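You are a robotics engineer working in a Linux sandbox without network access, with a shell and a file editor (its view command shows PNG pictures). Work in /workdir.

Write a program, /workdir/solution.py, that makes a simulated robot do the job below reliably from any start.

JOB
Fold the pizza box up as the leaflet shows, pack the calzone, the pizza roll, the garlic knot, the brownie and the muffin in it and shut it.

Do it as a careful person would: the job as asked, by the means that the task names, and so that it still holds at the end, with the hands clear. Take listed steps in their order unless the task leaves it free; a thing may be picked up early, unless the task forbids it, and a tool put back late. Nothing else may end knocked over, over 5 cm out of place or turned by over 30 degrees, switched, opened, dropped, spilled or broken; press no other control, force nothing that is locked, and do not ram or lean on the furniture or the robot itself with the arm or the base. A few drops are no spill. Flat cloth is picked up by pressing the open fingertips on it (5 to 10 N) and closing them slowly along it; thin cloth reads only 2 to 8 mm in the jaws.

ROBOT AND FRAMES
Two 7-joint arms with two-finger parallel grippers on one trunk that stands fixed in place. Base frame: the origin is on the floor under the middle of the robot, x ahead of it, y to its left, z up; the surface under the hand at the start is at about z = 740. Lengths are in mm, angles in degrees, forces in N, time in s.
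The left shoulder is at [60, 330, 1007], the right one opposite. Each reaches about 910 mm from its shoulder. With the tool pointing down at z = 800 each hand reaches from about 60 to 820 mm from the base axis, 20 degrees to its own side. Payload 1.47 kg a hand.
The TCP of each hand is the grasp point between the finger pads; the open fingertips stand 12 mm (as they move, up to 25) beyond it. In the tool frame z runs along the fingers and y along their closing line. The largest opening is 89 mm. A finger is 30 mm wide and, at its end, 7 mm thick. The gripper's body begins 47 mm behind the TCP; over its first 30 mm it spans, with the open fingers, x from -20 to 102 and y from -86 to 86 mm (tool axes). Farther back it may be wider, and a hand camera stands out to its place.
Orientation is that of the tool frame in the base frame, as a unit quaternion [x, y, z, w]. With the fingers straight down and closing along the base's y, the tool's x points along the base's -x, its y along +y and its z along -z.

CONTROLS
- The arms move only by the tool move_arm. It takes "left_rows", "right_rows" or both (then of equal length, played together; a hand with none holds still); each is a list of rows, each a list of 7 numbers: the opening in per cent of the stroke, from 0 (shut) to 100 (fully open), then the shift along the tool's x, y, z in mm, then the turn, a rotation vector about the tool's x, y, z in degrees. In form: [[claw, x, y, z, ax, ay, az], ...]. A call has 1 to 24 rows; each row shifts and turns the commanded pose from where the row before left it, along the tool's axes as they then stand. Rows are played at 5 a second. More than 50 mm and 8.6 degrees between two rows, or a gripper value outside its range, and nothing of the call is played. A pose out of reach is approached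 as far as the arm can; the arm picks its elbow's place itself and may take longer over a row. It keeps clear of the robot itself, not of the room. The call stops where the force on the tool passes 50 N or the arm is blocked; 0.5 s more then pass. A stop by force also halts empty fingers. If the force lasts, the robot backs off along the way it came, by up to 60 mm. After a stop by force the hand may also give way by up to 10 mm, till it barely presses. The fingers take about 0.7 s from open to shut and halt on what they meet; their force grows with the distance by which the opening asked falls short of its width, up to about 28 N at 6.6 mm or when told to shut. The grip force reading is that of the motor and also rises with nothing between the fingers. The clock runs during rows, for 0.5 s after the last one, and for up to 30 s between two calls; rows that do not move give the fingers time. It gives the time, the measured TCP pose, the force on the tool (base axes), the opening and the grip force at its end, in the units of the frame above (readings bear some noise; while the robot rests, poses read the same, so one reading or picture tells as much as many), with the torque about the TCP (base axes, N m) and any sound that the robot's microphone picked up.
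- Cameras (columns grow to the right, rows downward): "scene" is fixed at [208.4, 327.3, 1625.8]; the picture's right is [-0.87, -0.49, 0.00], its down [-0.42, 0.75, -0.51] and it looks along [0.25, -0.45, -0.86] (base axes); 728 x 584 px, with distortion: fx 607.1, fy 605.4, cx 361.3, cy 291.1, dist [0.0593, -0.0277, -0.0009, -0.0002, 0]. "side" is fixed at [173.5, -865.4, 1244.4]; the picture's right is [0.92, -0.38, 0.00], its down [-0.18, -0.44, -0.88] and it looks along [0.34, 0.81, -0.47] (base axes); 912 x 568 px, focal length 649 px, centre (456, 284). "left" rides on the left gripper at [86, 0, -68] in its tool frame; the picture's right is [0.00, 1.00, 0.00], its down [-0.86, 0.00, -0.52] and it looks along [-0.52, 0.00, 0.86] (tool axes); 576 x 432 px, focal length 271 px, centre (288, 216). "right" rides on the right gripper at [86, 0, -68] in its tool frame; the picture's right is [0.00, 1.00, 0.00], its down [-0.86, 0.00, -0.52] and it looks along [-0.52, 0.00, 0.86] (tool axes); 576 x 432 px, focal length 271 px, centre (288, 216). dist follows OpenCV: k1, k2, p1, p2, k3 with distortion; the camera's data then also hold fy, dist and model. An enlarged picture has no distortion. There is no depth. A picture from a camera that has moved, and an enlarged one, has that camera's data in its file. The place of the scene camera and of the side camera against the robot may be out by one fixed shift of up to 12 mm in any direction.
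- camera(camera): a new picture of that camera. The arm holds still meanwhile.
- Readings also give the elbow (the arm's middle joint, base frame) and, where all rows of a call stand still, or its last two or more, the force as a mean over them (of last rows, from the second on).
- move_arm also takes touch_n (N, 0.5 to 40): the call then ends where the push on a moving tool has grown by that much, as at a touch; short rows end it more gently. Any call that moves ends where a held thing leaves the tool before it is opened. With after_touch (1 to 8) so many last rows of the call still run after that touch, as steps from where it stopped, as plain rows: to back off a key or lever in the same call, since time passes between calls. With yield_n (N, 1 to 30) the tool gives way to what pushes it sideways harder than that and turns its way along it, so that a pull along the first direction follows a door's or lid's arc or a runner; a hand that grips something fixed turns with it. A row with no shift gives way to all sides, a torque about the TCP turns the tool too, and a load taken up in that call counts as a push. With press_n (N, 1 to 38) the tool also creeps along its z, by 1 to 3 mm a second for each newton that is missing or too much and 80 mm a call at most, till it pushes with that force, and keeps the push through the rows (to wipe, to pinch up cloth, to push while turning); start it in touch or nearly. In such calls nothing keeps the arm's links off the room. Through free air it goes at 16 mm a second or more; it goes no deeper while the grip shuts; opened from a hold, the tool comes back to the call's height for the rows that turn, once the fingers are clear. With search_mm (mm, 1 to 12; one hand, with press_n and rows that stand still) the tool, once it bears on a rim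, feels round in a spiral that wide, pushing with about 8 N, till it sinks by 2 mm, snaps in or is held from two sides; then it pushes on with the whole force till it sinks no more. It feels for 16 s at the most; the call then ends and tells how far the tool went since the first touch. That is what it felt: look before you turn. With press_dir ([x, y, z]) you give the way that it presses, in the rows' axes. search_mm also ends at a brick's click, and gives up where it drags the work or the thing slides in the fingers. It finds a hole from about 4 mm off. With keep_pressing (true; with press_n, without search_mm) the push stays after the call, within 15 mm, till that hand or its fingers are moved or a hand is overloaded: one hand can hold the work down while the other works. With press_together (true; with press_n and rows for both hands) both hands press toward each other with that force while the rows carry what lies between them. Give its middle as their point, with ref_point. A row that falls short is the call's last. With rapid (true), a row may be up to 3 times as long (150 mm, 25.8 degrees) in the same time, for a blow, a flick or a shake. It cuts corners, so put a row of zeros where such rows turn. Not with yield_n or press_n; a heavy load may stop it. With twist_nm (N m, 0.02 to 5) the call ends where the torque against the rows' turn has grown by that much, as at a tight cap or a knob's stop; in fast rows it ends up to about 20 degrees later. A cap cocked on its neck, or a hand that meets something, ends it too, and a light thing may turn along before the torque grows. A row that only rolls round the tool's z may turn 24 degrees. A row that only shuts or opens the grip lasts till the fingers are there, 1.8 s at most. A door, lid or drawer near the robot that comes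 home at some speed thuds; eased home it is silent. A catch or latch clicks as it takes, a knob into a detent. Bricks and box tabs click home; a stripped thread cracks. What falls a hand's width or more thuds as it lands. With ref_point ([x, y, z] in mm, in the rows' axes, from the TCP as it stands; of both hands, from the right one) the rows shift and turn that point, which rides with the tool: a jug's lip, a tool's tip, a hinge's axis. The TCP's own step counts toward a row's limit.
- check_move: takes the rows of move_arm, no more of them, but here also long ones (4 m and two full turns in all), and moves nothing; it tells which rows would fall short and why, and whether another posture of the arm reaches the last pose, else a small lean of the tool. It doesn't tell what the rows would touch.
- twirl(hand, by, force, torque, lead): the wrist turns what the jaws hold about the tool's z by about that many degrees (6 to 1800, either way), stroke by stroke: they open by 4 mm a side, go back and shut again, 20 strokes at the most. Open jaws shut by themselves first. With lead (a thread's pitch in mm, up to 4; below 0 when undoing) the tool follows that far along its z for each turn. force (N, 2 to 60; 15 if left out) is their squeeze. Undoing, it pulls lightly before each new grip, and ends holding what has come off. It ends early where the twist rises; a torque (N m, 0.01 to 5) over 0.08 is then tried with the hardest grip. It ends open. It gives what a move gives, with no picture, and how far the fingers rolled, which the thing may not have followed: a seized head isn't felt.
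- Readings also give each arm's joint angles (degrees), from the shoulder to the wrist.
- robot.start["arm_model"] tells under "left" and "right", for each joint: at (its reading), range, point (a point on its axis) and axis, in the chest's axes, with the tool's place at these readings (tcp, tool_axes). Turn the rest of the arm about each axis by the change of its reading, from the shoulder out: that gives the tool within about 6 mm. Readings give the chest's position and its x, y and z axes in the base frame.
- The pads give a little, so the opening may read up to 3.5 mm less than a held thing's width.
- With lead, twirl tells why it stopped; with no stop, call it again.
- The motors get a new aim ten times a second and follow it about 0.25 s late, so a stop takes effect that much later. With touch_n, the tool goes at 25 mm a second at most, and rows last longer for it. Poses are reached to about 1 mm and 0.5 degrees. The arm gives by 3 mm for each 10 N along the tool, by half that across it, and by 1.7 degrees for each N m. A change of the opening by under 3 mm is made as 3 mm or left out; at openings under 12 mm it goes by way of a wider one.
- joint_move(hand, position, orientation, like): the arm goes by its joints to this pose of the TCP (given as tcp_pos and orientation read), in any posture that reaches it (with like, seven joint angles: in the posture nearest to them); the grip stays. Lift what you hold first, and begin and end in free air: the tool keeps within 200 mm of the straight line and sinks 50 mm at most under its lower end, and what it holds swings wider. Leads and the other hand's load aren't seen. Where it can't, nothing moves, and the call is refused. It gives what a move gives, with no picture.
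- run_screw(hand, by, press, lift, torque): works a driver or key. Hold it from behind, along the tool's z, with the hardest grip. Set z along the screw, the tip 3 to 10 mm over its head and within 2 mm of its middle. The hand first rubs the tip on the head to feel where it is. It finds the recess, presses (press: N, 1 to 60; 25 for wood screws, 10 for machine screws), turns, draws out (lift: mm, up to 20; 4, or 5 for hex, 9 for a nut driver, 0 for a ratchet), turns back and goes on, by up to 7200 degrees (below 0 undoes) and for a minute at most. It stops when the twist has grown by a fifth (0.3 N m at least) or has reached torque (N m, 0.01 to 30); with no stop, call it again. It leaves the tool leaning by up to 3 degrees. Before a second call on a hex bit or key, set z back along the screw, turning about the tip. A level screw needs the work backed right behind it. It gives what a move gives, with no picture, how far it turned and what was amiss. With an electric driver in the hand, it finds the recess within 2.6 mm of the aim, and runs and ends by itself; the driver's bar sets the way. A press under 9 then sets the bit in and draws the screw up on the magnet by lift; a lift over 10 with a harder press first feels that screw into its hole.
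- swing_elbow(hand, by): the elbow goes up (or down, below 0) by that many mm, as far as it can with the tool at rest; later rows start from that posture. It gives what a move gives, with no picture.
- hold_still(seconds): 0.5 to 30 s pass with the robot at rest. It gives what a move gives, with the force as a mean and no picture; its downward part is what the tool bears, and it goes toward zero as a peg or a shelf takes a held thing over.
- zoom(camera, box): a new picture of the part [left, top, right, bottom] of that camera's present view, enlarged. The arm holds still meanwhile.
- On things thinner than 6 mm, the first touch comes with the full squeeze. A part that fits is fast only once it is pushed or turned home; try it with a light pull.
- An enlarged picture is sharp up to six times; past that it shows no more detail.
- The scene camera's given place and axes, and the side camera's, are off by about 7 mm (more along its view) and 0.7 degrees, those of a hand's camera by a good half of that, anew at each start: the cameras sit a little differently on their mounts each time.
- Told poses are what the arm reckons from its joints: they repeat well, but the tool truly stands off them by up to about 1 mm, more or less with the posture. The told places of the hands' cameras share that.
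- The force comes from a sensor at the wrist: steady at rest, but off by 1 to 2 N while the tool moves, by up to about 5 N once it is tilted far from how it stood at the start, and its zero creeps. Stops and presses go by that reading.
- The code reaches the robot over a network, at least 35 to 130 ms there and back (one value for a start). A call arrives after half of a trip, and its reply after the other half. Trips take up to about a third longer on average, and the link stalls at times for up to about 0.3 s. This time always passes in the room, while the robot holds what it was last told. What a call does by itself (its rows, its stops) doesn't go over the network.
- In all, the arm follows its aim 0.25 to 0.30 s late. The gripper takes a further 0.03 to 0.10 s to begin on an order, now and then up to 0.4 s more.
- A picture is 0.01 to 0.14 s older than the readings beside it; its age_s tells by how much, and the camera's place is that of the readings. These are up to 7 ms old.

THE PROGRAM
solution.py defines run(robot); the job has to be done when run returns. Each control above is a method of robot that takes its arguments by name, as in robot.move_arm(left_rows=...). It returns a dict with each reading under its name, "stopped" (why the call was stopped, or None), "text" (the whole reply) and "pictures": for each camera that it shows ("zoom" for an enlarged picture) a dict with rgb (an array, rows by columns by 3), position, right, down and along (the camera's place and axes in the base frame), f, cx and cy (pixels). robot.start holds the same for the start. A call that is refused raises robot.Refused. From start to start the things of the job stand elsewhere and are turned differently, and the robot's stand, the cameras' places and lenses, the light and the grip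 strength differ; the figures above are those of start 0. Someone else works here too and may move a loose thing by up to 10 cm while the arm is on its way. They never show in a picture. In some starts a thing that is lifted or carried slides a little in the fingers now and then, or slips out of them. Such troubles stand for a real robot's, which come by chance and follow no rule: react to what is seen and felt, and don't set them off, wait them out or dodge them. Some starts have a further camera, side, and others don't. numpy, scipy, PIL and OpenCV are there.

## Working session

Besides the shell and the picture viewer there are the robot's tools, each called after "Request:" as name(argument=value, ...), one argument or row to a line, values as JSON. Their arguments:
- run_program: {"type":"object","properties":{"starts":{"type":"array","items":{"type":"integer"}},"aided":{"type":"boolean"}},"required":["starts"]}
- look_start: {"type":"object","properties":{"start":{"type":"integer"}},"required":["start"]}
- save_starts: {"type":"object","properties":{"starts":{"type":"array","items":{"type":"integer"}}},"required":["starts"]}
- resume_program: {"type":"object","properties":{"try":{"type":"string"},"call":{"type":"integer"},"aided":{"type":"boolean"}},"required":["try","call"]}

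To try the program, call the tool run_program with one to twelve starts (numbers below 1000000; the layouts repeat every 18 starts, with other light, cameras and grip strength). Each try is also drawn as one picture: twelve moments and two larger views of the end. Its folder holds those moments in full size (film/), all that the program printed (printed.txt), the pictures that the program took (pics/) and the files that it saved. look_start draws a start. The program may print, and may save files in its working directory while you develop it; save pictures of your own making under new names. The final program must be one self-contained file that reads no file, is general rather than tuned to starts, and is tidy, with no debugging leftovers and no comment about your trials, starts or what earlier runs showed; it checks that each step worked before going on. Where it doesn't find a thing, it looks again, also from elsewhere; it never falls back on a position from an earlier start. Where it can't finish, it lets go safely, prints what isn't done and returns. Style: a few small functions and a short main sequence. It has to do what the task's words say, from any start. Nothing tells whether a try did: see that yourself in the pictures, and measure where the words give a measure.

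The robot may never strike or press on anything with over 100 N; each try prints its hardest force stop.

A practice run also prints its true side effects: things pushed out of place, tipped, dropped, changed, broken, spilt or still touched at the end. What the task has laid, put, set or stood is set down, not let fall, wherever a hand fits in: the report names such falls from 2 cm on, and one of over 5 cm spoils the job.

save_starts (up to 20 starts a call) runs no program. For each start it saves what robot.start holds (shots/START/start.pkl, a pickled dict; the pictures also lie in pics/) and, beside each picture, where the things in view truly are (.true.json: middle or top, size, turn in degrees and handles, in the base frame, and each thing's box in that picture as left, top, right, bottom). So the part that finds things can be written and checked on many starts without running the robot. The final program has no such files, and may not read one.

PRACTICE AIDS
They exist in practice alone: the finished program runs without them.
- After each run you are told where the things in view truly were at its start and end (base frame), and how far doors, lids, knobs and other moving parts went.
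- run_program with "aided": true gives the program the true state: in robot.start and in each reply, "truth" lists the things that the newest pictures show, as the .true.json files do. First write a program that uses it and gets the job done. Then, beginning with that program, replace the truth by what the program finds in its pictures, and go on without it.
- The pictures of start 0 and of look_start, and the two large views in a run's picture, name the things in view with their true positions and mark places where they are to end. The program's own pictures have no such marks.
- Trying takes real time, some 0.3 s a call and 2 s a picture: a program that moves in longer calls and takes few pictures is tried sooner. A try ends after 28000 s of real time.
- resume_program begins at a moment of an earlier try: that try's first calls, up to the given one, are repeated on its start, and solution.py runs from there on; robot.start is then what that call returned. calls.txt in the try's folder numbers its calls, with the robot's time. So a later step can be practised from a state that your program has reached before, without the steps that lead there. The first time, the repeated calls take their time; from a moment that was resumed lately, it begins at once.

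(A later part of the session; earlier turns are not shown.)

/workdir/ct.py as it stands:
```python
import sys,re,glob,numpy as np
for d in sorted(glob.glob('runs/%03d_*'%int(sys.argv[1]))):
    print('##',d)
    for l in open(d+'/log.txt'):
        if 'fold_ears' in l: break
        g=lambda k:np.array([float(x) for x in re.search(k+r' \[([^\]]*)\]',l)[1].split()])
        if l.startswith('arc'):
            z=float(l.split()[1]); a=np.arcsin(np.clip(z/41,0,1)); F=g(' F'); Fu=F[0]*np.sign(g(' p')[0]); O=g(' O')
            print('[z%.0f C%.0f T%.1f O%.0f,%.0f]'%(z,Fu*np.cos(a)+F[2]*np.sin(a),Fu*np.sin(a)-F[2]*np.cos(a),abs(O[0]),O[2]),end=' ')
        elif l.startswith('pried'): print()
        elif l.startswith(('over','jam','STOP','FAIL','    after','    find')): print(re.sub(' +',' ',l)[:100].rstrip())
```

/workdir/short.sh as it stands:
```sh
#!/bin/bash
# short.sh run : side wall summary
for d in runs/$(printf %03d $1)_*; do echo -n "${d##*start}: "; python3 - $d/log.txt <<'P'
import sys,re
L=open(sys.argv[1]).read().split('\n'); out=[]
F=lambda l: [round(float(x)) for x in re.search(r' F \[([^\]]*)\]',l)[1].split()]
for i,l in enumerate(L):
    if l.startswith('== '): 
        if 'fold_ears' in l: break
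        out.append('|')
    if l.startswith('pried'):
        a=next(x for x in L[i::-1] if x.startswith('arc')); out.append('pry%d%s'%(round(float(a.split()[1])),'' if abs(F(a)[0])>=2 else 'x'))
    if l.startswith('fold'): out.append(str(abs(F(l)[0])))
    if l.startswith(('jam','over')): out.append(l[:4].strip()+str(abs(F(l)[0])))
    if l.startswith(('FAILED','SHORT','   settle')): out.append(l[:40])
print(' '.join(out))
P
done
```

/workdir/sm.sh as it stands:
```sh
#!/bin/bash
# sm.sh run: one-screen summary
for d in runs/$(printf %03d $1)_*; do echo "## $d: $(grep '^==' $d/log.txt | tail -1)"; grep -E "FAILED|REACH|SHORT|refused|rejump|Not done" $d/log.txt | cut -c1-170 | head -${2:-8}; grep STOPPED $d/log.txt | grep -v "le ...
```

Request:
run_program(
  starts=[220,221,205,213,206,207,218,188],
  aided=true,
)

```text
start 220: the program ran to its end; ended at 265 s after 148 calls; force stops 0; side effects: none; picture: runs/116_start220/film.png
truly, at the start (base frame, mm): pizza box middle [351.0, -175.0, 741.0], turned -179.0 degrees; calzone middle [315.0, 192.0, 764.0], turned -89.0 degrees; pizza box inside top [351.0, -176.0, 743.0], turned -179.0 degrees; pizza roll middle [417.0, 196.0, 763.0], turned -89.0 degrees; garlic knot middle [519.0, 197.0, 763.0], turned -89.0 degrees; brownie middle [367.0, 123.0, 763.0], turned -89.0 degrees; muffin middle [469.0, 124.0, 766.0], turned -89.0 degrees; pizza box left front ear middle [459.0, -55.0, 741.0], turned to -0.0 degrees (shut 90.0, open 0.0); pizza box left side middle [462.0, -172.0, 741.0], turned to 0.0 degrees (shut 90.0, open 0.0); pizza box front wall middle [349.0, -59.0, 741.0], turned to -0.0 degrees (shut 90.0, open 0.0); pizza box wall top middle [348.0, -34.0, 741.0],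 turned to 0.0 degrees (shut 90.0, open 0.0); pizza box inner wall middle [348.0, -10.0, 741.0], turned to 0.0 degrees (shut 90.0, open 0.0); pizza box left back ear middle [464.0, -287.0, 741.0], turned to 0.0 degrees (shut 90.0, open 0.0); pizza box back wall middle [354.0, -290.0, 741.0], turned to -0.0 degrees (shut 90.0, open 0.0); pizza box right front ear middle [238.0, -59.0, 741.0], turned to -0.0 degrees (shut 90.0, open 0.0); pizza box right side middle [240.0, -177.0, 741.0], turned to 0.0 degrees (shut 90.0, open 0.0)
truly, at the end (base frame, mm): pizza box middle [432.0, -158.0, 742.0], turned 175.0 degrees; calzone middle [315.0, 192.0, 764.0], turned -89.0 degrees; pizza box inside top [432.0, -159.0, 743.0], turned 175.0 degrees; pizza roll middle [417.0, 196.0, 763.0], turned -89.0 degrees; brownie middle [367.0, 123.0, 763.0], turned -89.0 degrees; muffin middle [469.0, 124.0, 766.0], turned -89.0 degrees; pizza box left front ear middle [503.0, -73.0, 764.0], turned to 89.5 degrees (shut 90.0, open 0.0); pizza box wall top middle [441.0, -67.0, 785.0], turned to 82.3 degrees (shut 90.0, open 0.0); pizza box inner wall middle [440.0, -71.0, 764.0], turned to 96.6 degrees (shut 90.0, open 0.0); pizza box front wall middle [441.0, -64.0, 763.0], turned to 89.4 degrees (shut 90.0, open 0.0); pizza box left side middle [521.0, -166.0, 763.0], turned to 88.7 degrees (shut 90.0, open 0.0); pizza box right front ear middle [378.0, -61.0, 764.0], turned to 89.5 degrees (shut 90.0, open 0.0); pizza box lid middle [411.0, -383.0, 741.0], turned to 0.1 degrees (shut 90.0, open 0.0); pizza box back wall middle [421.0, -273.0, 742.0], turned to -0.1 degrees (shut 90.0, open 0.0); pizza box left back ear middle [488.0, -254.0, 764.0], turned to 90.2 degrees (shut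 90.0, open 0.0); pizza box right back ear middle [359.0, -240.0, 764.0], turned to 93.5 degrees (shut 90.0, open 0.0)
truly, parts that move: pizza box left front ear turns from 90 (shut) to 0 (open) degrees: -0 at the start, -3.2 to 159.4 on the way, 89.5 at the end; pizza box left side turns from 90 (shut) to 0 (open) degrees: 0 at the start, 0 to 135.9 on the way, 88.7 at the end; pizza box front wall turns from 90 (shut) to 0 (open) degrees: -0 at the start, -0.3 to 90.6 on the way, 89.4 at the end; pizza box wall top turns from 90 (shut) to 0 (open) degrees: 0 at the start, 0 to 82.3 on the way, 82.3 at the end; pizza box inner wall turns from 90 (shut) to 0 (open) degrees: 0 at the start, -4.2 to 123.4 on the way, 96.6 at the end; pizza box left back ear turns from 90 (shut) to 0 (open) degrees: 0 at the start, -3.2 to 158.6 on the way, 90.2 at the end; pizza box back wall turns from 90 (shut) to 0 (open) degrees: -0 at the start, -0.1 to 0.2 on the way, -0.1 at the end; pizza box right front ear turns from 90 (shut) to 0 (open) degrees: -0 at the start, -3.8 to 159.2 on the way, 89.5 at the end
== end call 148 t 264.8

start 221: the program ran to its end; ended at 267 s after 147 calls; force stops 0; side effects: none; picture: runs/116_start221/film.png
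truly, at the start (base frame, mm): pizza box middle [374.0, -173.0, 741.0], turned 171.0 degrees; calzone middle [301.0, 192.0, 764.0], turned -83.0 degrees; pizza box inside top [374.0, -175.0, 743.0], turned 171.0 degrees; pizza roll middle [402.0, 209.0, 763.0], turned -83.0 degrees; garlic knot middle [503.0, 222.0, 763.0], turned -83.0 degrees; brownie middle [361.0, 131.0, 763.0], turned -83.0 degrees; muffin middle [462.0, 144.0, 766.0], turned -83.0 degrees; pizza box left side middle [484.0, -191.0, 741.0], turned to 0.0 degrees (shut 90.0, open 0.0); dishtowel middle [677.0, 156.0, 768.0], its own corners [[634.0, 176.0, 741.0], [664.0, 237.0, 766.0], [632.0, 220.0, 768.0], [717.0, 38.0, 754.0]], 16% lying open; pizza box front wall middle [393.0, -59.0, 741.0], turned to -0.0 degrees (shut 90.0, open 0.0); pizza box left front ear middle [503.0, -75.0, 741.0], turned to -0.0 degrees (shut 90.0, open 0.0); pizza box left back ear middle [465.0, -304.0, 741.0], turned to 0.0 degrees (shut 90.0, open 0.0); pizza box back wall middle [356.0, -287.0, 741.0], turned to -0.0 degrees (shut 90.0, open 0.0); pizza box wall top middle [397.0, -34.0, 741.0], turned to 0.0 degrees (shut 90.0, open 0.0); pizza box inner wall middle [401.0, -10.0, 741.0], turned to 0.0 degrees (shut 90.0, open 0.0); pizza box right side middle [265.0, -155.0, 741.0], turned to 0.0 degrees (shut 90.0, open 0.0)
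truly, at the end (base frame, mm): pizza box middle [436.0, -156.0, 742.0], turned 175.0 degrees; calzone middle [301.0, 192.0, 764.0], turned -83.0 degrees; pizza box inside top [436.0, -158.0, 743.0], turned 175.0 degrees; pizza roll middle [402.0, 209.0, 763.0], turned -83.0 degrees; garlic knot middle [503.0, 222.0, 763.0], turned -83.0 degrees; brownie middle [361.0, 131.0, 763.0], turned -83.0 degrees; muffin middle [462.0, 144.0, 766.0], turned -83.0 degrees; pizza box left front ear middle [506.0, -71.0, 764.0], turned to 89.5 degrees (shut 90.0, open 0.0); pizza box wall top middle [444.0, -66.0, 785.0], turned to 81.0 degrees (shut 90.0, open 0.0); pizza box inner wall middle [443.0, -69.0, 764.0], turned to 97.9 degrees (shut 90.0, open 0.0); pizza box front wall middle [444.0, -62.0, 763.0], turned to 89.4 degrees (shut 90.0, open 0.0); pizza box left side middle [525.0, -164.0, 763.0], turned to 88.6 degrees (shut 90.0, open 0.0); pizza box right front ear middle [381.0, -60.0, 764.0], turned to 89.5 degrees (shut 90.0, open 0.0); pizza box lid middle [417.0, -382.0, 741.0], turned to 0.1 degrees (shut 90.0, open 0.0); pizza box back wall middle [426.0, -272.0, 742.0], turned to -0.1 degrees (shut 90.0, open 0.0); pizza box right back ear middle [364.0, -240.0, 764.0], turned to 93.1 degrees (shut 90.0, open 0.0)
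truly, parts that move: pizza box left side turns from 90 (shut) to 0 (open) degrees: 0 at the start, 0 to 136.7 on the way, 88.6 at the end; pizza box front wall turns from 90 (shut) to 0 (open) degrees: -0 at the start, -0.3 to 90.8 on the way, 89.4 at the end; pizza box left front ear turns from 90 (shut) to 0 (open) degrees: -0 at the start, -4.7 to 156.5 on the way, 89.5 at the end; pizza box left back ear turns from 90 (shut) to 0 (open) degrees: 0 at the start, -4.7 to 157.9 on the way, 90 at the end; pizza box back wall turns from 90 (shut) to 0 (open) degrees: -0 at the start, -0.3 to 0.2 on the way, -0.1 at the end; pizza box wall top turns from 90 (shut) to 0 (open) degrees: 0 at the start, 0 to 81 on the way, 81 at the end; pizza box inner wall turns from 90 (shut) to 0 (open) degrees: 0 at the start, -2.6 to 133.3 on the way, 97.9 at the end; pizza box right side turns from 90 (shut) to 0 (open) degrees: 0 at the start, 0 to 137 on the way, 88.6 at the end
== end call 147 t 266.8

start 205: the program ran to its end; ended at 265 s after 142 calls; force stops 0; side effects: none; picture: runs/116_start205/film.png
truly, at the start (base frame, mm): pizza box middle [450.0, -160.0, 741.0], turned 170.0 degrees; calzone middle [325.0, 204.0, 764.0], turned -87.0 degrees; pizza box inside top [450.0, -161.0, 743.0], turned 170.0 degrees; pizza roll middle [427.0, 213.0, 763.0], turned -87.0 degrees; garlic knot middle [529.0, 218.0, 763.0], turned -87.0 degrees; brownie middle [379.0, 138.0, 763.0], turned -87.0 degrees; muffin middle [481.0, 144.0, 766.0], turned -87.0 degrees; bread board middle [429.0, 177.0, 746.0], turned -87.0 degrees; pizza box right front ear middle [361.0, -25.0, 741.0], turned to -0.0 degrees (shut 90.0, open 0.0); pizza box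 right side middle [341.0, -141.0, 741.0], turned to 0.0 degrees (shut 90.0, open 0.0); pizza box front wall middle [470.0, -46.0, 741.0], turned to -0.0 degrees (shut 90.0, open 0.0); pizza box wall top middle [474.0, -21.0, 741.0], turned to 0.0 degrees (shut 90.0, open 0.0); pizza box inner wall middle [478.0, 3.0, 741.0], turned to 0.0 degrees (shut 90.0, open 0.0); pizza box right back ear middle [322.0, -254.0, 741.0], turned to 0.0 degrees (shut 90.0, open 0.0); pizza box left front ear middle [579.0, -62.0, 741.0], turned to -0.0 degrees (shut 90.0, open 0.0); pizza box back wall middle [430.0, -274.0, 741.0], turned to -0.0 degrees (shut 90.0, open 0.0)
truly, at the end (base frame, mm): pizza box middle [436.0, -158.0, 742.0], turned 174.0 degrees; calzone middle [325.0, 204.0, 764.0], turned -87.0 degrees; pizza box inside top [436.0, -160.0, 743.0], turned 174.0 degrees; pizza roll middle [427.0, 213.0, 763.0], turned -87.0 degrees; garlic knot middle [529.0, 218.0, 763.0], turned -87.0 degrees; brownie middle [379.0, 138.0, 763.0], turned -87.0 degrees; muffin middle [481.0, 144.0, 766.0], turned -87.0 degrees; pizza box left front ear middle [507.0, -74.0, 764.0], turned to 89.5 degrees (shut 90.0, open 0.0); pizza box wall top middle [445.0, -68.0, 785.0], turned to 81.3 degrees (shut 90.0, open 0.0); pizza box inner wall middle [444.0, -71.0, 764.0], turned to 97.7 degrees (shut 90.0, open 0.0); pizza box front wall middle [445.0, -64.0, 763.0], turned to 89.4 degrees (shut 90.0, open 0.0); pizza box left side middle [525.0, -167.0, 763.0], turned to 88.6 degrees (shut 90.0, open 0.0); pizza box right front ear middle [383.0, -62.0, 764.0], turned to 89.5 degrees (shut 90.0, open 0.0); pizza box lid middle [413.0, -383.0, 741.0], turned to 0.1 degrees (shut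 90.0, open 0.0); pizza box back wall middle [424.0, -273.0, 742.0], turned to -0.1 degrees (shut 90.0, open 0.0); pizza box right back ear middle [362.0, -240.0, 763.0], turned to 93.9 degrees (shut 90.0, open 0.0)
truly, parts that move: pizza box right front ear turns from 90 (shut) to 0 (open) degrees: -0 at the start, -4.7 to 158.3 on the way, 89.5 at the end; pizza box right side turns from 90 (shut) to 0 (open) degrees: 0 at the start, 0 to 137.7 on the way, 88.8 at the end; pizza box front wall turns from 90 (shut) to 0 (open) degrees: -0 at the start, -0.3 to 90.7 on the way, 89.4 at the end; pizza box wall top turns from 90 (shut) to 0 (open) degrees: 0 at the start, 0 to 81.3 on the way, 81.3 at the end; pizza box inner wall turns from 90 (shut) to 0 (open) degrees: 0 at the start, -2.5 to 131.1 on the way, 97.7 at the end; pizza box right back ear turns from 90 (shut) to 0 (open) degrees: 0 at the start, -4.9 to 164.3 on the way, 93.9 at the end; pizza box left front ear turns from 90 (shut) to 0 (open) degrees: -0 at the start, -4.2 to 157 on the way, 89.5 at the end; pizza box back wall turns from 90 (shut) to 0 (open) degrees: -0 at the start, -0.1 to 0.3 on the way, -0.1 at the end
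== end call 142 t 264.8

start 213: the program ran to its end; ended at 267 s after 145 calls; force stops 0; side effects: none; picture: runs/116_start213/film.png
truly, at the start (base frame, mm): pizza box middle [364.0, -138.0, 741.0], turned 165.0 degrees; calzone middle [302.0, 192.0, 764.0], turned -85.0 degrees; pizza box inside top [363.0, -140.0, 743.0], turned 165.0 degrees; pizza roll middle [404.0, 203.0, 763.0], turned -85.0 degrees; garlic knot middle [505.0, 212.0, 763.0], turned -85.0 degrees; brownie middle [359.0, 127.0, 763.0], turned -85.0 degrees; muffin middle [460.0, 136.0, 766.0], turned -85.0 degrees; bread board middle [406.0, 168.0, 746.0], turned -85.0 degrees; pizza box front wall middle [393.0, -26.0, 741.0], turned to -0.0 degrees (shut 90.0, open 0.0); pizza box inner wall middle [406.0, 22.0, 741.0], turned to 0.0 degrees (shut 90.0, open 0.0); pizza box wall top middle [400.0, -2.0, 741.0], turned to -0.0 degrees (shut 90.0, open 0.0); dishtowel middle [677.0, 156.0, 768.0], its own corners [[634.0, 176.0, 741.0], [664.0, 237.0, 766.0], [632.0, 220.0, 768.0], [717.0, 38.0, 754.0]], 16% lying open; pizza box left side middle [471.0, -166.0, 741.0], turned to 0.0 degrees (shut 90.0, open 0.0); pizza box right side middle [257.0, -110.0, 741.0], turned to 0.0 degrees (shut 90.0, open 0.0); pizza box left front ear middle [501.0, -52.0, 741.0], turned to -0.0 degrees (shut 90.0, open 0.0); pizza box right front ear middle [287.0, 4.0, 741.0], turned to 0.0 degrees (shut 90.0, open 0.0)
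truly, at the end (base frame, mm): pizza box middle [434.0, -161.0, 742.0], turned 175.0 degrees; calzone middle [302.0, 192.0, 764.0], turned -85.0 degrees; pizza box inside top [434.0, -163.0, 743.0], turned 175.0 degrees; pizza roll middle [404.0, 203.0, 763.0], turned -85.0 degrees; garlic knot middle [505.0, 212.0, 763.0], turned -85.0 degrees; brownie middle [359.0, 127.0, 763.0], turned -85.0 degrees; muffin middle [460.0, 136.0, 766.0], turned -85.0 degrees; pizza box left front ear middle [505.0, -77.0, 764.0], turned to 89.5 degrees (shut 90.0, open 0.0); pizza box inner wall middle [443.0, -75.0, 764.0], turned to 97.3 degrees (shut 90.0, open 0.0); pizza box front wall middle [443.0, -67.0, 763.0], turned to 89.4 degrees (shut 90.0, open 0.0); pizza box wall top middle [443.0, -71.0, 785.0], turned to 81.6 degrees (shut 90.0, open 0.0); pizza box left side middle [524.0, -170.0, 763.0], turned to 88.6 degrees (shut 90.0, open 0.0); pizza box right front ear middle [381.0, -65.0, 764.0], turned to 89.5 degrees (shut 90.0, open 0.0); pizza box lid middle [413.0, -387.0, 741.0], turned to 0.0 degrees (shut 90.0, open 0.0); pizza box back wall middle [424.0, -277.0, 742.0], turned to -0.0 degrees (shut 90.0, open 0.0); pizza box right back ear middle [361.0, -245.0, 763.0], turned to 92.1 degrees (shut 90.0, open 0.0)
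truly, parts that move: pizza box front wall turns from 90 (shut) to 0 (open) degrees: -0 at the start, -0.3 to 90.7 on the way, 89.4 at the end; pizza box inner wall turns from 90 (shut) to 0 (open) degrees: 0 at the start, -4.5 to 130.3 on the way, 97.3 at the end; pizza box wall top turns from 90 (shut) to 0 (open) degrees: -0 at the start, -0 to 81.6 on the way, 81.6 at the end; pizza box left side turns from 90 (shut) to 0 (open) degrees: 0 at the start, 0 to 137.1 on the way, 88.6 at the end; pizza box right side turns from 90 (shut) to 0 (open) degrees: 0 at the start, 0 to 137.3 on the way, 88.6 at the end; pizza box left front ear turns from 90 (shut) to 0 (open) degrees: -0 at the start, -5.6 to 157.3 on the way, 89.5 at the end; pizza box right front ear turns from 90 (shut) to 0 (open) degrees: 0 at the start, -4 to 159.3 on the way, 89.5 at the end; pizza box lid flap turns from 90 (shut) to 0 (open) degrees: 0 at the start, 0 to 0 on the way, 0 at the end
== end call 145 t 267.0

start 206: the program ran to its end; ended at 260 s after 142 calls; force stops 0; side effects: none; picture: runs/116_start206/film.png
truly, at the start (base frame, mm): pizza box middle [516.0, -141.0, 741.0], turned 166.0 degrees; calzone middle [330.0, 195.0, 764.0], turned -92.0 degrees; pizza box inside top [516.0, -142.0, 743.0], turned 166.0 degrees; pizza roll middle [432.0, 194.0, 763.0], turned -92.0 degrees; garlic knot middle [534.0, 190.0, 763.0], turned -92.0 degrees; brownie middle [378.0, 124.0, 763.0], turned -92.0 degrees; muffin middle [480.0, 120.0, 766.0], turned -92.0 degrees; pizza box right side middle [409.0, -115.0, 741.0], turned to 0.0 degrees (shut 90.0, open 0.0); pizza box right back ear middle [381.0, -226.0, 741.0], turned to 0.0 degrees (shut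 90.0, open 0.0); pizza box back wall middle [489.0, -253.0, 741.0], turned to -0.0 degrees (shut 90.0, open 0.0); pizza box right front ear middle [437.0, 0.0, 741.0], turned to -0.0 degrees (shut 90.0, open 0.0); pizza box front wall middle [544.0, -28.0, 741.0], turned to -0.0 degrees (shut 90.0, open 0.0); pizza box wall top middle [549.0, -4.0, 741.0], turned to 0.0 degrees (shut 90.0, open 0.0); dishtowel middle [677.0, 156.0, 768.0], its own corners [[634.0, 176.0, 741.0], [664.0, 237.0, 766.0], [632.0, 220.0, 768.0], [717.0, 38.0, 754.0]], 16% lying open; pizza box left side middle [624.0, -167.0, 741.0], turned to 0.0 degrees (shut 90.0, open 0.0); pizza box inner wall middle [555.0, 20.0, 741.0], turned to 0.0 degrees (shut 90.0, open 0.0)
truly, at the end (base frame, mm): pizza box middle [432.0, -160.0, 742.0], turned 174.0 degrees; calzone middle [330.0, 195.0, 764.0], turned -92.0 degrees; pizza box inside top [432.0, -161.0, 743.0], turned 174.0 degrees; pizza roll middle [432.0, 194.0, 763.0], turned -92.0 degrees; garlic knot middle [534.0, 190.0, 763.0], turned -92.0 degrees; brownie middle [378.0, 124.0, 763.0], turned -92.0 degrees; muffin middle [480.0, 120.0, 766.0], turned -92.0 degrees; pizza box left front ear middle [503.0, -75.0, 764.0], turned to 89.5 degrees (shut 90.0, open 0.0); pizza box wall top middle [441.0, -69.0, 785.0], turned to 80.6 degrees (shut 90.0, open 0.0); pizza box inner wall middle [441.0, -73.0, 764.0], turned to 98.4 degrees (shut 90.0, open 0.0); pizza box front wall middle [441.0, -66.0, 763.0], turned to 89.4 degrees (shut 90.0, open 0.0); pizza box left side middle [521.0, -168.0, 763.0], turned to 88.6 degrees (shut 90.0, open 0.0); pizza box right front ear middle [379.0, -63.0, 764.0], turned to 89.5 degrees (shut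 90.0, open 0.0); pizza box lid middle [410.0, -385.0, 741.0], turned to 0.1 degrees (shut 90.0, open 0.0); pizza box back wall middle [421.0, -275.0, 742.0], turned to -0.1 degrees (shut 90.0, open 0.0); pizza box right back ear middle [359.0, -243.0, 764.0], turned to 90.5 degrees (shut 90.0, open 0.0)
truly, parts that move: pizza box right side turns from 90 (shut) to 0 (open) degrees: 0 at the start, 0 to 136.7 on the way, 88.6 at the end; pizza box right back ear turns from 90 (shut) to 0 (open) degrees: 0 at the start, -3.4 to 159 on the way, 90.5 at the end; pizza box back wall turns from 90 (shut) to 0 (open) degrees: -0 at the start, -0.2 to 0.3 on the way, -0.1 at the end; pizza box right front ear turns from 90 (shut) to 0 (open) degrees: -0 at the start, -3.2 to 160.3 on the way, 89.5 at the end; pizza box front wall turns from 90 (shut) to 0 (open) degrees: -0 at the start, -0.3 to 90.8 on the way, 89.4 at the end; pizza box wall top turns from 90 (shut) to 0 (open) degrees: 0 at the start, 0 to 80.6 on the way, 80.6 at the end; pizza box left side turns from 90 (shut) to 0 (open) degrees: 0 at the start, 0 to 136.2 on the way, 88.6 at the end; pizza box inner wall turns from 90 (shut) to 0 (open) degrees: 0 at the start, -3.4 to 132.1 on the way, 98.4 at the end
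== end call 142 t 259.6

start 207: the program ran to its end; ended at 268 s after 144 calls; force stops 0; side effects: none; picture: runs/116_start207/film.png
truly, at the start (base frame, mm): pizza box middle [476.0, -153.0, 741.0], turned 150.0 degrees; calzone middle [341.0, 186.0, 764.0], turned -85.0 degrees; pizza box inside top [475.0, -155.0, 743.0], turned 150.0 degrees; pizza roll middle [442.0, 198.0, 763.0], turned -85.0 degrees; garlic knot middle [543.0, 207.0, 763.0], turned -85.0 degrees; brownie middle [397.0, 122.0, 763.0], turned -85.0 degrees; muffin middle [499.0, 131.0, 766.0], turned -85.0 degrees; pizza box left side middle [572.0, -209.0, 741.0], turned to 0.0 degrees (shut 90.0, open 0.0); pizza box leaflet middle [757.0, -195.0, 873.0], turned -100.0 degrees; pizza box left front ear middle [631.0, -108.0, 741.0], turned to -0.0 degrees (shut 90.0, open 0.0); pizza box front wall middle [535.0, -53.0, 741.0], turned to -0.0 degrees (shut 90.0, open 0.0); pizza box left back ear middle [513.0, -308.0, 741.0], turned to 0.0 degrees (shut 90.0, open 0.0); pizza box wall top middle [548.0, -32.0, 741.0], turned to 0.0 degrees (shut 90.0, open 0.0); pizza box back wall middle [418.0, -253.0, 741.0], turned to -0.0 degrees (shut 90.0, open 0.0); pizza box inner wall middle [560.0, -11.0, 741.0], turned to 0.0 degrees (shut 90.0, open 0.0); pizza box right side middle [381.0, -97.0, 741.0], turned to 0.0 degrees (shut 90.0, open 0.0)
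truly, at the end (base frame, mm): pizza box middle [431.0, -159.0, 742.0], turned 175.0 degrees; calzone middle [341.0, 186.0, 764.0], turned -85.0 degrees; pizza box inside top [431.0, -161.0, 743.0], turned 175.0 degrees; pizza roll middle [442.0, 198.0, 763.0], turned -85.0 degrees; garlic knot middle [543.0, 207.0, 763.0], turned -85.0 degrees; brownie middle [397.0, 122.0, 763.0], turned -85.0 degrees; muffin middle [499.0, 131.0, 766.0], turned -85.0 degrees; pizza box left front ear middle [502.0, -74.0, 764.0], turned to 89.5 degrees (shut 90.0, open 0.0); pizza box wall top middle [440.0, -68.0, 785.0], turned to 81.3 degrees (shut 90.0, open 0.0); pizza box inner wall middle [439.0, -72.0, 764.0], turned to 97.6 degrees (shut 90.0, open 0.0); pizza box front wall middle [440.0, -65.0, 763.0], turned to 89.4 degrees (shut 90.0, open 0.0); pizza box left side middle [521.0, -167.0, 763.0], turned to 88.6 degrees (shut 90.0, open 0.0); pizza box right front ear middle [378.0, -63.0, 764.0], turned to 89.5 degrees (shut 90.0, open 0.0); pizza box lid middle [411.0, -384.0, 741.0], turned to 0.1 degrees (shut 90.0, open 0.0); pizza box back wall middle [421.0, -274.0, 742.0], turned to -0.1 degrees (shut 90.0, open 0.0); pizza box right back ear middle [358.0, -243.0, 764.0], turned to 90.3 degrees (shut 90.0, open 0.0)
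truly, parts that move: pizza box left side turns from 90 (shut) to 0 (open) degrees: 0 at the start, 0 to 136.5 on the way, 88.6 at the end; pizza box left front ear turns from 90 (shut) to 0 (open) degrees: -0 at the start, -4.3 to 158 on the way, 89.5 at the end; pizza box front wall turns from 90 (shut) to 0 (open) degrees: -0 at the start, -0.3 to 90.7 on the way, 89.4 at the end; pizza box left back ear turns from 90 (shut) to 0 (open) degrees: 0 at the start, -4.3 to 160.3 on the way, 91.5 at the end; pizza box wall top turns from 90 (shut) to 0 (open) degrees: 0 at the start, 0 to 81.3 on the way, 81.3 at the end; pizza box back wall turns from 90 (shut) to 0 (open) degrees: -0 at the start, -0.3 to 0.3 on the way, -0.1 at the end; pizza box inner wall turns from 90 (shut) to 0 (open) degrees: 0 at the start, -4.1 to 129 on the way, 97.6 at the end; pizza box right side turns from 90 (shut) to 0 (open) degrees: 0 at the start, 0 to 137 on the way, 88.6 at the end
== end call 144 t 268.0

start 218: the program ran to its end; ended at 263 s after 146 calls; force stops 0; side effects: none; picture: runs/116_start218/film.png
truly, at the start (base frame, mm): pizza box middle [448.0, -166.0, 741.0], turned 153.0 degrees; calzone middle [325.0, 188.0, 764.0], turned -87.0 degrees; pizza box inside top [448.0, -167.0, 743.0], turned 153.0 degrees; pizza roll middle [426.0, 196.0, 763.0], turned -87.0 degrees; garlic knot middle [528.0, 200.0, 763.0], turned -87.0 degrees; brownie middle [379.0, 121.0, 763.0], turned -87.0 degrees; muffin middle [481.0, 126.0, 766.0], turned -87.0 degrees; pizza box front wall middle [500.0, -62.0, 741.0], turned to -0.0 degrees (shut 90.0, open 0.0); pizza box wall top middle [512.0, -40.0, 741.0], turned to 0.0 degrees (shut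 90.0, open 0.0); pizza box right front ear middle [403.0, -11.0, 741.0], turned to -0.0 degrees (shut 90.0, open 0.0); pizza box inner wall middle [523.0, -18.0, 741.0], turned to 0.0 degrees (shut 90.0, open 0.0); pizza box right side middle [350.0, -116.0, 741.0], turned to 0.0 degrees (shut 90.0, open 0.0); bread board middle [428.0, 160.0, 746.0], turned -87.0 degrees; pizza box left front ear middle [600.0, -110.0, 741.0], turned to -0.0 degrees (shut 90.0, open 0.0); pizza box left side middle [547.0, -215.0, 741.0], turned to 0.0 degrees (shut 90.0, open 0.0); dishtowel middle [677.0, 156.0, 768.0], its own corners [[634.0, 176.0, 741.0], [664.0, 237.0, 766.0], [632.0, 220.0, 768.0], [717.0, 38.0, 754.0]], 16% lying open
truly, at the end (base frame, mm): pizza box middle [439.0, -157.0, 742.0], turned 174.0 degrees; calzone middle [325.0, 188.0, 764.0], turned -87.0 degrees; pizza box inside top [438.0, -158.0, 743.0], turned 174.0 degrees; pizza roll middle [426.0, 196.0, 763.0], turned -87.0 degrees; garlic knot middle [528.0, 200.0, 763.0], turned -87.0 degrees; brownie middle [379.0, 121.0, 763.0], turned -87.0 degrees; muffin middle [481.0, 126.0, 766.0], turned -87.0 degrees; pizza box left front ear middle [510.0, -73.0, 764.0], turned to 89.5 degrees (shut 90.0, open 0.0); pizza box wall top middle [448.0, -66.0, 785.0], turned to 81.2 degrees (shut 90.0, open 0.0); pizza box inner wall middle [447.0, -70.0, 764.0], turned to 97.8 degrees (shut 90.0, open 0.0); pizza box front wall middle [448.0, -63.0, 763.0], turned to 89.4 degrees (shut 90.0, open 0.0); pizza box left side middle [528.0, -166.0, 763.0], turned to 88.6 degrees (shut 90.0, open 0.0); pizza box right front ear middle [386.0, -60.0, 764.0], turned to 89.5 degrees (shut 90.0, open 0.0); pizza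 box lid middle [416.0, -382.0, 741.0], turned to 0.1 degrees (shut 90.0, open 0.0); pizza box back wall middle [427.0, -272.0, 742.0], turned to -0.1 degrees (shut 90.0, open 0.0); pizza box right back ear middle [365.0, -240.0, 764.0], turned to 90.3 degrees (shut 90.0, open 0.0)
truly, parts that move: pizza box front wall turns from 90 (shut) to 0 (open) degrees: -0 at the start, -0.3 to 90.6 on the way, 89.4 at the end; pizza box wall top turns from 90 (shut) to 0 (open) degrees: 0 at the start, 0 to 81.2 on the way, 81.2 at the end; pizza box right front ear turns from 90 (shut) to 0 (open) degrees: -0 at the start, -4 to 161.2 on the way, 89.5 at the end; pizza box inner wall turns from 90 (shut) to 0 (open) degrees: 0 at the start, -4.5 to 126.6 on the way, 97.8 at the end; pizza box right side turns from 90 (shut) to 0 (open) degrees: 0 at the start, 0 to 137.3 on the way, 88.6 at the end; pizza box left front ear turns from 90 (shut) to 0 (open) degrees: -0 at the start, -4.3 to 158.6 on the way, 89.5 at the end; pizza box left side turns from 90 (shut) to 0 (open) degrees: 0 at the start, 0 to 136.5 on the way, 88.6 at the end; pizza box lid flap turns from 90 (shut) to 0 (open) degrees: 0 at the start, 0 to 0 on the way, 0 at the end
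== end call 146 t 262.8

start 188: the program ran to its end; ended at 250 s after 142 calls; force stops 0; side effects: none; picture: runs/116_start188/film.png
truly, at the start (base frame, mm): pizza box middle [516.0, -141.0, 741.0], turned 166.0 degrees; calzone middle [330.0, 195.0, 764.0], turned -92.0 degrees; pizza box inside top [516.0, -142.0, 743.0], turned 166.0 degrees; pizza roll middle [432.0, 194.0, 763.0], turned -92.0 degrees; garlic knot middle [534.0, 190.0, 763.0], turned -92.0 degrees; brownie middle [378.0, 124.0, 763.0], turned -92.0 degrees; muffin middle [480.0, 120.0, 766.0], turned -92.0 degrees; bread board middle [431.0, 158.0, 746.0], turned -92.0 degrees; pizza box right side middle [409.0, -115.0, 741.0], turned to 0.0 degrees (shut 90.0, open 0.0); pizza box right back ear middle [381.0, -226.0, 741.0], turned to 0.0 degrees (shut 90.0, open 0.0); pizza box back wall middle [489.0, -253.0, 741.0], turned to -0.0 degrees (shut 90.0, open 0.0); pizza box right front ear middle [437.0, 0.0, 741.0], turned to -0.0 degrees (shut 90.0, open 0.0); pizza box front wall middle [544.0, -28.0, 741.0], turned to -0.0 degrees (shut 90.0, open 0.0); pizza box left side middle [624.0, -167.0, 741.0], turned to 0.0 degrees (shut 90.0, open 0.0); pizza box wall top middle [549.0, -4.0, 741.0], turned to 0.0 degrees (shut 90.0, open 0.0); pizza box right lid wing middle [363.0, -339.0, 741.0], turned to 0.0 degrees (shut 90.0, open 0.0)
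truly, at the end (base frame, mm): pizza box middle [433.0, -160.0, 742.0], turned 174.0 degrees; calzone middle [330.0, 195.0, 764.0], turned -92.0 degrees; pizza box inside top [432.0, -162.0, 743.0], turned 174.0 degrees; pizza roll middle [432.0, 194.0, 763.0], turned -92.0 degrees; garlic knot middle [534.0, 190.0, 763.0], turned -92.0 degrees; brownie middle [378.0, 124.0, 763.0], turned -92.0 degrees; muffin middle [480.0, 120.0, 766.0], turned -92.0 degrees; pizza box left front ear middle [503.0, -76.0, 764.0], turned to 89.5 degrees (shut 90.0, open 0.0); pizza box wall top middle [441.0, -70.0, 785.0], turned to 81.7 degrees (shut 90.0, open 0.0); pizza box inner wall middle [441.0, -73.0, 764.0], turned to 97.3 degrees (shut 90.0, open 0.0); pizza box front wall middle [442.0, -66.0, 763.0], turned to 89.4 degrees (shut 90.0, open 0.0); pizza box left side middle [522.0, -169.0, 763.0], turned to 88.6 degrees (shut 90.0, open 0.0); pizza box right front ear middle [379.0, -64.0, 764.0], turned to 89.5 degrees (shut 90.0, open 0.0); pizza box lid middle [411.0, -386.0, 741.0], turned to 0.0 degrees (shut 90.0, open 0.0); pizza box back wall middle [421.0, -276.0, 742.0], turned to -0.1 degrees (shut 90.0, open 0.0); pizza box right back ear middle [359.0, -244.0, 763.0], turned to 90.0 degrees (shut 90.0, open 0.0)
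truly, parts that move: pizza box right side turns from 90 (shut) to 0 (open) degrees: 0 at the start, 0 to 138.1 on the way, 88.6 at the end; pizza box right back ear turns from 90 (shut) to 0 (open) degrees: 0 at the start, -5.5 to 157.6 on the way, 90 at the end; pizza box back wall turns from 90 (shut) to 0 (open) degrees: -0 at the start, -0.6 to 0.3 on the way, -0.1 at the end; pizza box right front ear turns from 90 (shut) to 0 (open) degrees: -0 at the start, -5.3 to 156.6 on the way, 89.5 at the end; pizza box front wall turns from 90 (shut) to 0 (open) degrees: -0 at the start, -0.3 to 90.7 on the way, 89.4 at the end; pizza box left side turns from 90 (shut) to 0 (open) degrees: 0 at the start, 0 to 136.4 on the way, 88.6 at the end; pizza box wall top turns from 90 (shut) to 0 (open) degrees: 0 at the start, 0 to 81.7 on the way, 81.7 at the end; pizza box right lid wing turns from 90 (shut) to 0 (open) degrees: 0 at the start, 0 to 0.2 on the way, 0.2 at the end
== end call 142 t 249.5
```

```bash
cd /workdir && ./short.sh 116; ./sm.sh 116; python3 ct.py 116 | grep -v -E "find|after|over" | head -40; grep -h settle runs/116*/log.txt | wc -l
```

```text
188: | | pry25 over10 | | pry33 over9
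205: | | pry24 over9 | | pry32 over8
206: | | pry25 over8 | | pry32 over9
207: | | pry30 over9 | | pry31 over8
213: | | pry24 over9 | | pry30 over8
218: | | pry30 over9 | | pry32 over8
220: | | pry29 over8 | | pry31 over9
221: | | pry29 over10 | | pry31 over8
## runs/116_start188: == end call 142 t 249.5
   jump refused right [330, -450, 1000]
 after ([433, -160, 742], 174, 0) lfe=90 wt=82 iw=97 fw=89 ls=89 rfe=90 rbe=90
## runs/116_start205: == end call 142 t 264.8
 after ([436, -158, 742], 174, 0) lfe=90 wt=81 iw=98 fw=89 ls=89 rfe=90 rbe=94
## runs/116_start206: == end call 142 t 259.6
 after ([432, -160, 742], 174, 0) lfe=90 wt=81 iw=98 fw=89 ls=89 rfe=90 rbe=90
## runs/116_start207: == end call 144 t 268.0
 after ([431, -159, 742], 175, 0) lfe=90 wt=81 iw=98 fw=89 ls=89 rfe=90 rbe=90
## runs/116_start213: == end call 145 t 267.0
 after ([434, -161, 742], 175, 0) lfe=90 iw=97 fw=89 wt=82 ls=89 rfe=90 rbe=92
## runs/116_start218: == end call 146 t 262.8
 after ([439, -157, 742], 174, 0) lfe=90 wt=81 iw=98 fw=89 ls=89 rfe=90 rbe=90
## runs/116_start220: == end call 148 t 264.8
 after ([432, -158, 742], 175, 0) lfe=90 wt=82 iw=97 fw=89 ls=89 rfe=90 lbe=90
## runs/116_start221: == end call 147 t 266.8
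 after ([436, -156, 742], 175, 0) lfe=90 wt=81 iw=98 fw=89 ls=89 rfe=90 rbe=93
## runs/116_start188
[z2 C14 T1.1 O8,12] [z7 C15 T4.6 O10,13] [z13 C15 T5.0 O11,14] [z20 C15 T6.4 O11,13] [z25 C17 T6.7 O11,14] 
[z-0 C17 T-6.1 O10,8] [z1 C14 T2.6 O11,9] [z6 C12 T4.1 O10,8] [z12 C13 T6.4 O12,8] [z19 C15 T6.4 O13,8] [z25 C17 T6.6 O13,8] [z33 C18 T7.4 O13,8] 
## runs/116_start205
[z1 C13 T0.7 O7,13] [z6 C13 T3.6 O9,12] [z12 C15 T6.4 O11,12] [z18 C14 T6.1 O11,13] [z24 C16 T6.4 O12,13] 
[z0 C16 T-4.7 O10,8] [z1 C14 T1.7 O12,8] [z7 C12 T3.7 O10,9] [z13 C13 T5.4 O12,8] [z19 C15 T5.8 O14,7] [z25 C18 T6.1 O15,7] [z32 C18 T6.5 O15,7] 
## runs/116_start206
[z1 C14 T0.1 O8,13] [z7 C15 T3.8 O10,14] [z12 C16 T5.8 O12,15] [z18 C15 T5.8 O12,15] [z25 C16 T6.1 O12,15] 
[z-0 C17 T-6.5 O8,9] [z1 C14 T1.9 O11,9] [z7 C12 T3.2 O10,9] [z12 C14 T6.4 O11,9] [z19 C16 T5.8 O13,8] [z25 C18 T6.8 O14,7] [z32 C17 T7.4 O14,7] STOPPED stopped in row 4 (right hand): the held thing left the tool; the commanded pose is now the m

## runs/116_start207
[z1 C14 T0.8 O8,12] [z6 C15 T3.0 O10,13] [z12 C16 T5.8 O11,14] [z18 C15 T5.6 O11,14] [z24 C17 T5.8 O11,14] [z30 C16 T5.9 O11,14] 
[z-1 C15 T-5.6 O8,7] [z1 C14 T1.9 O11,8] [z7 C12 T4.1 O10,8] [z12 C13 T5.1 O12,8] [z18 C14 T6.1 O14,7] [z24 C18 T5.8 O14,7] [z31 C19 T6.6 O15,7] 
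## runs/116_start213
[z1 C12 T1.0 O7,12] [z6 C14 T3.9 O9,13] [z12 C14 T6.1 O11,14] [z18 C15 T6.6 O11,14] [z24 C17 T6.7 O11,14] 
[z-0 C16 T-6.2 O9,8] [z0 C14 T1.6 O11,8] [z7 C11 T3.4 O9,8] [z11 C12 T5.5 O11,7] [z18 C13 T5.4 O12,7] [z24 C17 T5.8 O14,6] [z30 C18 T5.6 O14,6] 
## runs/116_start218
[z1 C14 T0.7 O8,12] [z6 C15 T3.7 O10,13] [z12 C14 T6.3 O11,14] [z18 C16 T6.1 O11,14] [z24 C16 T6.2 O11,14] [z30 C17 T6.4 O11,14] 
[z-0 C15 T-5.8 O9,8] [z1 C14 T1.5 O11,8] [z6 C11 T3.3 O10,9] [z12 C12 T5.2 O12,8] [z18 C15 T5.8 O14,7] [z25 C18 T5.8 O15,7] [z32 C16 T6.3 O14,7] 
## runs/116_start220
[z1 C11 T0.8 O7,9] [z7 C12 T3.8 O9,10] [z12 C13 T6.1 O12,11] [z18 C14 T5.8 O12,10] [z24 C15 T6.0 O12,10] [z29 C17 T5.8 O12,10] 
[z-0 C16 T-5.3 O9,8] [z1 C14 T2.4 O10,8] [z7 C12 T4.0 O9,9] [z12 C13 T6.7 O11,8] [z18 C14 T6.2 O13,7] [z25 C17 T7.1 O14,7] [z31 C18 T7.5 O14,7] 
## runs/116_start221
[z1 C13 T0.7 O8,11] [z7 C14 T4.4 O10,12] [z12 C15 T6.2 O12,12] [z18 C15 T6.6 O11,12] [z24 C16 T6.6 O12,12] [z29 C17 T6.5 O12,12] 
[z-0 C16 T-5.4 O9,8] [z1 C15 T2.2 O11,8] [z6 C11 T3.8 O9,8] [z12 C13 T6.2 O11,8] [z18 C14 T6.5 O13,7] [z24 C18 T6.6 O14,6] [z31 C18 T6.8 O14,6] 
0
```

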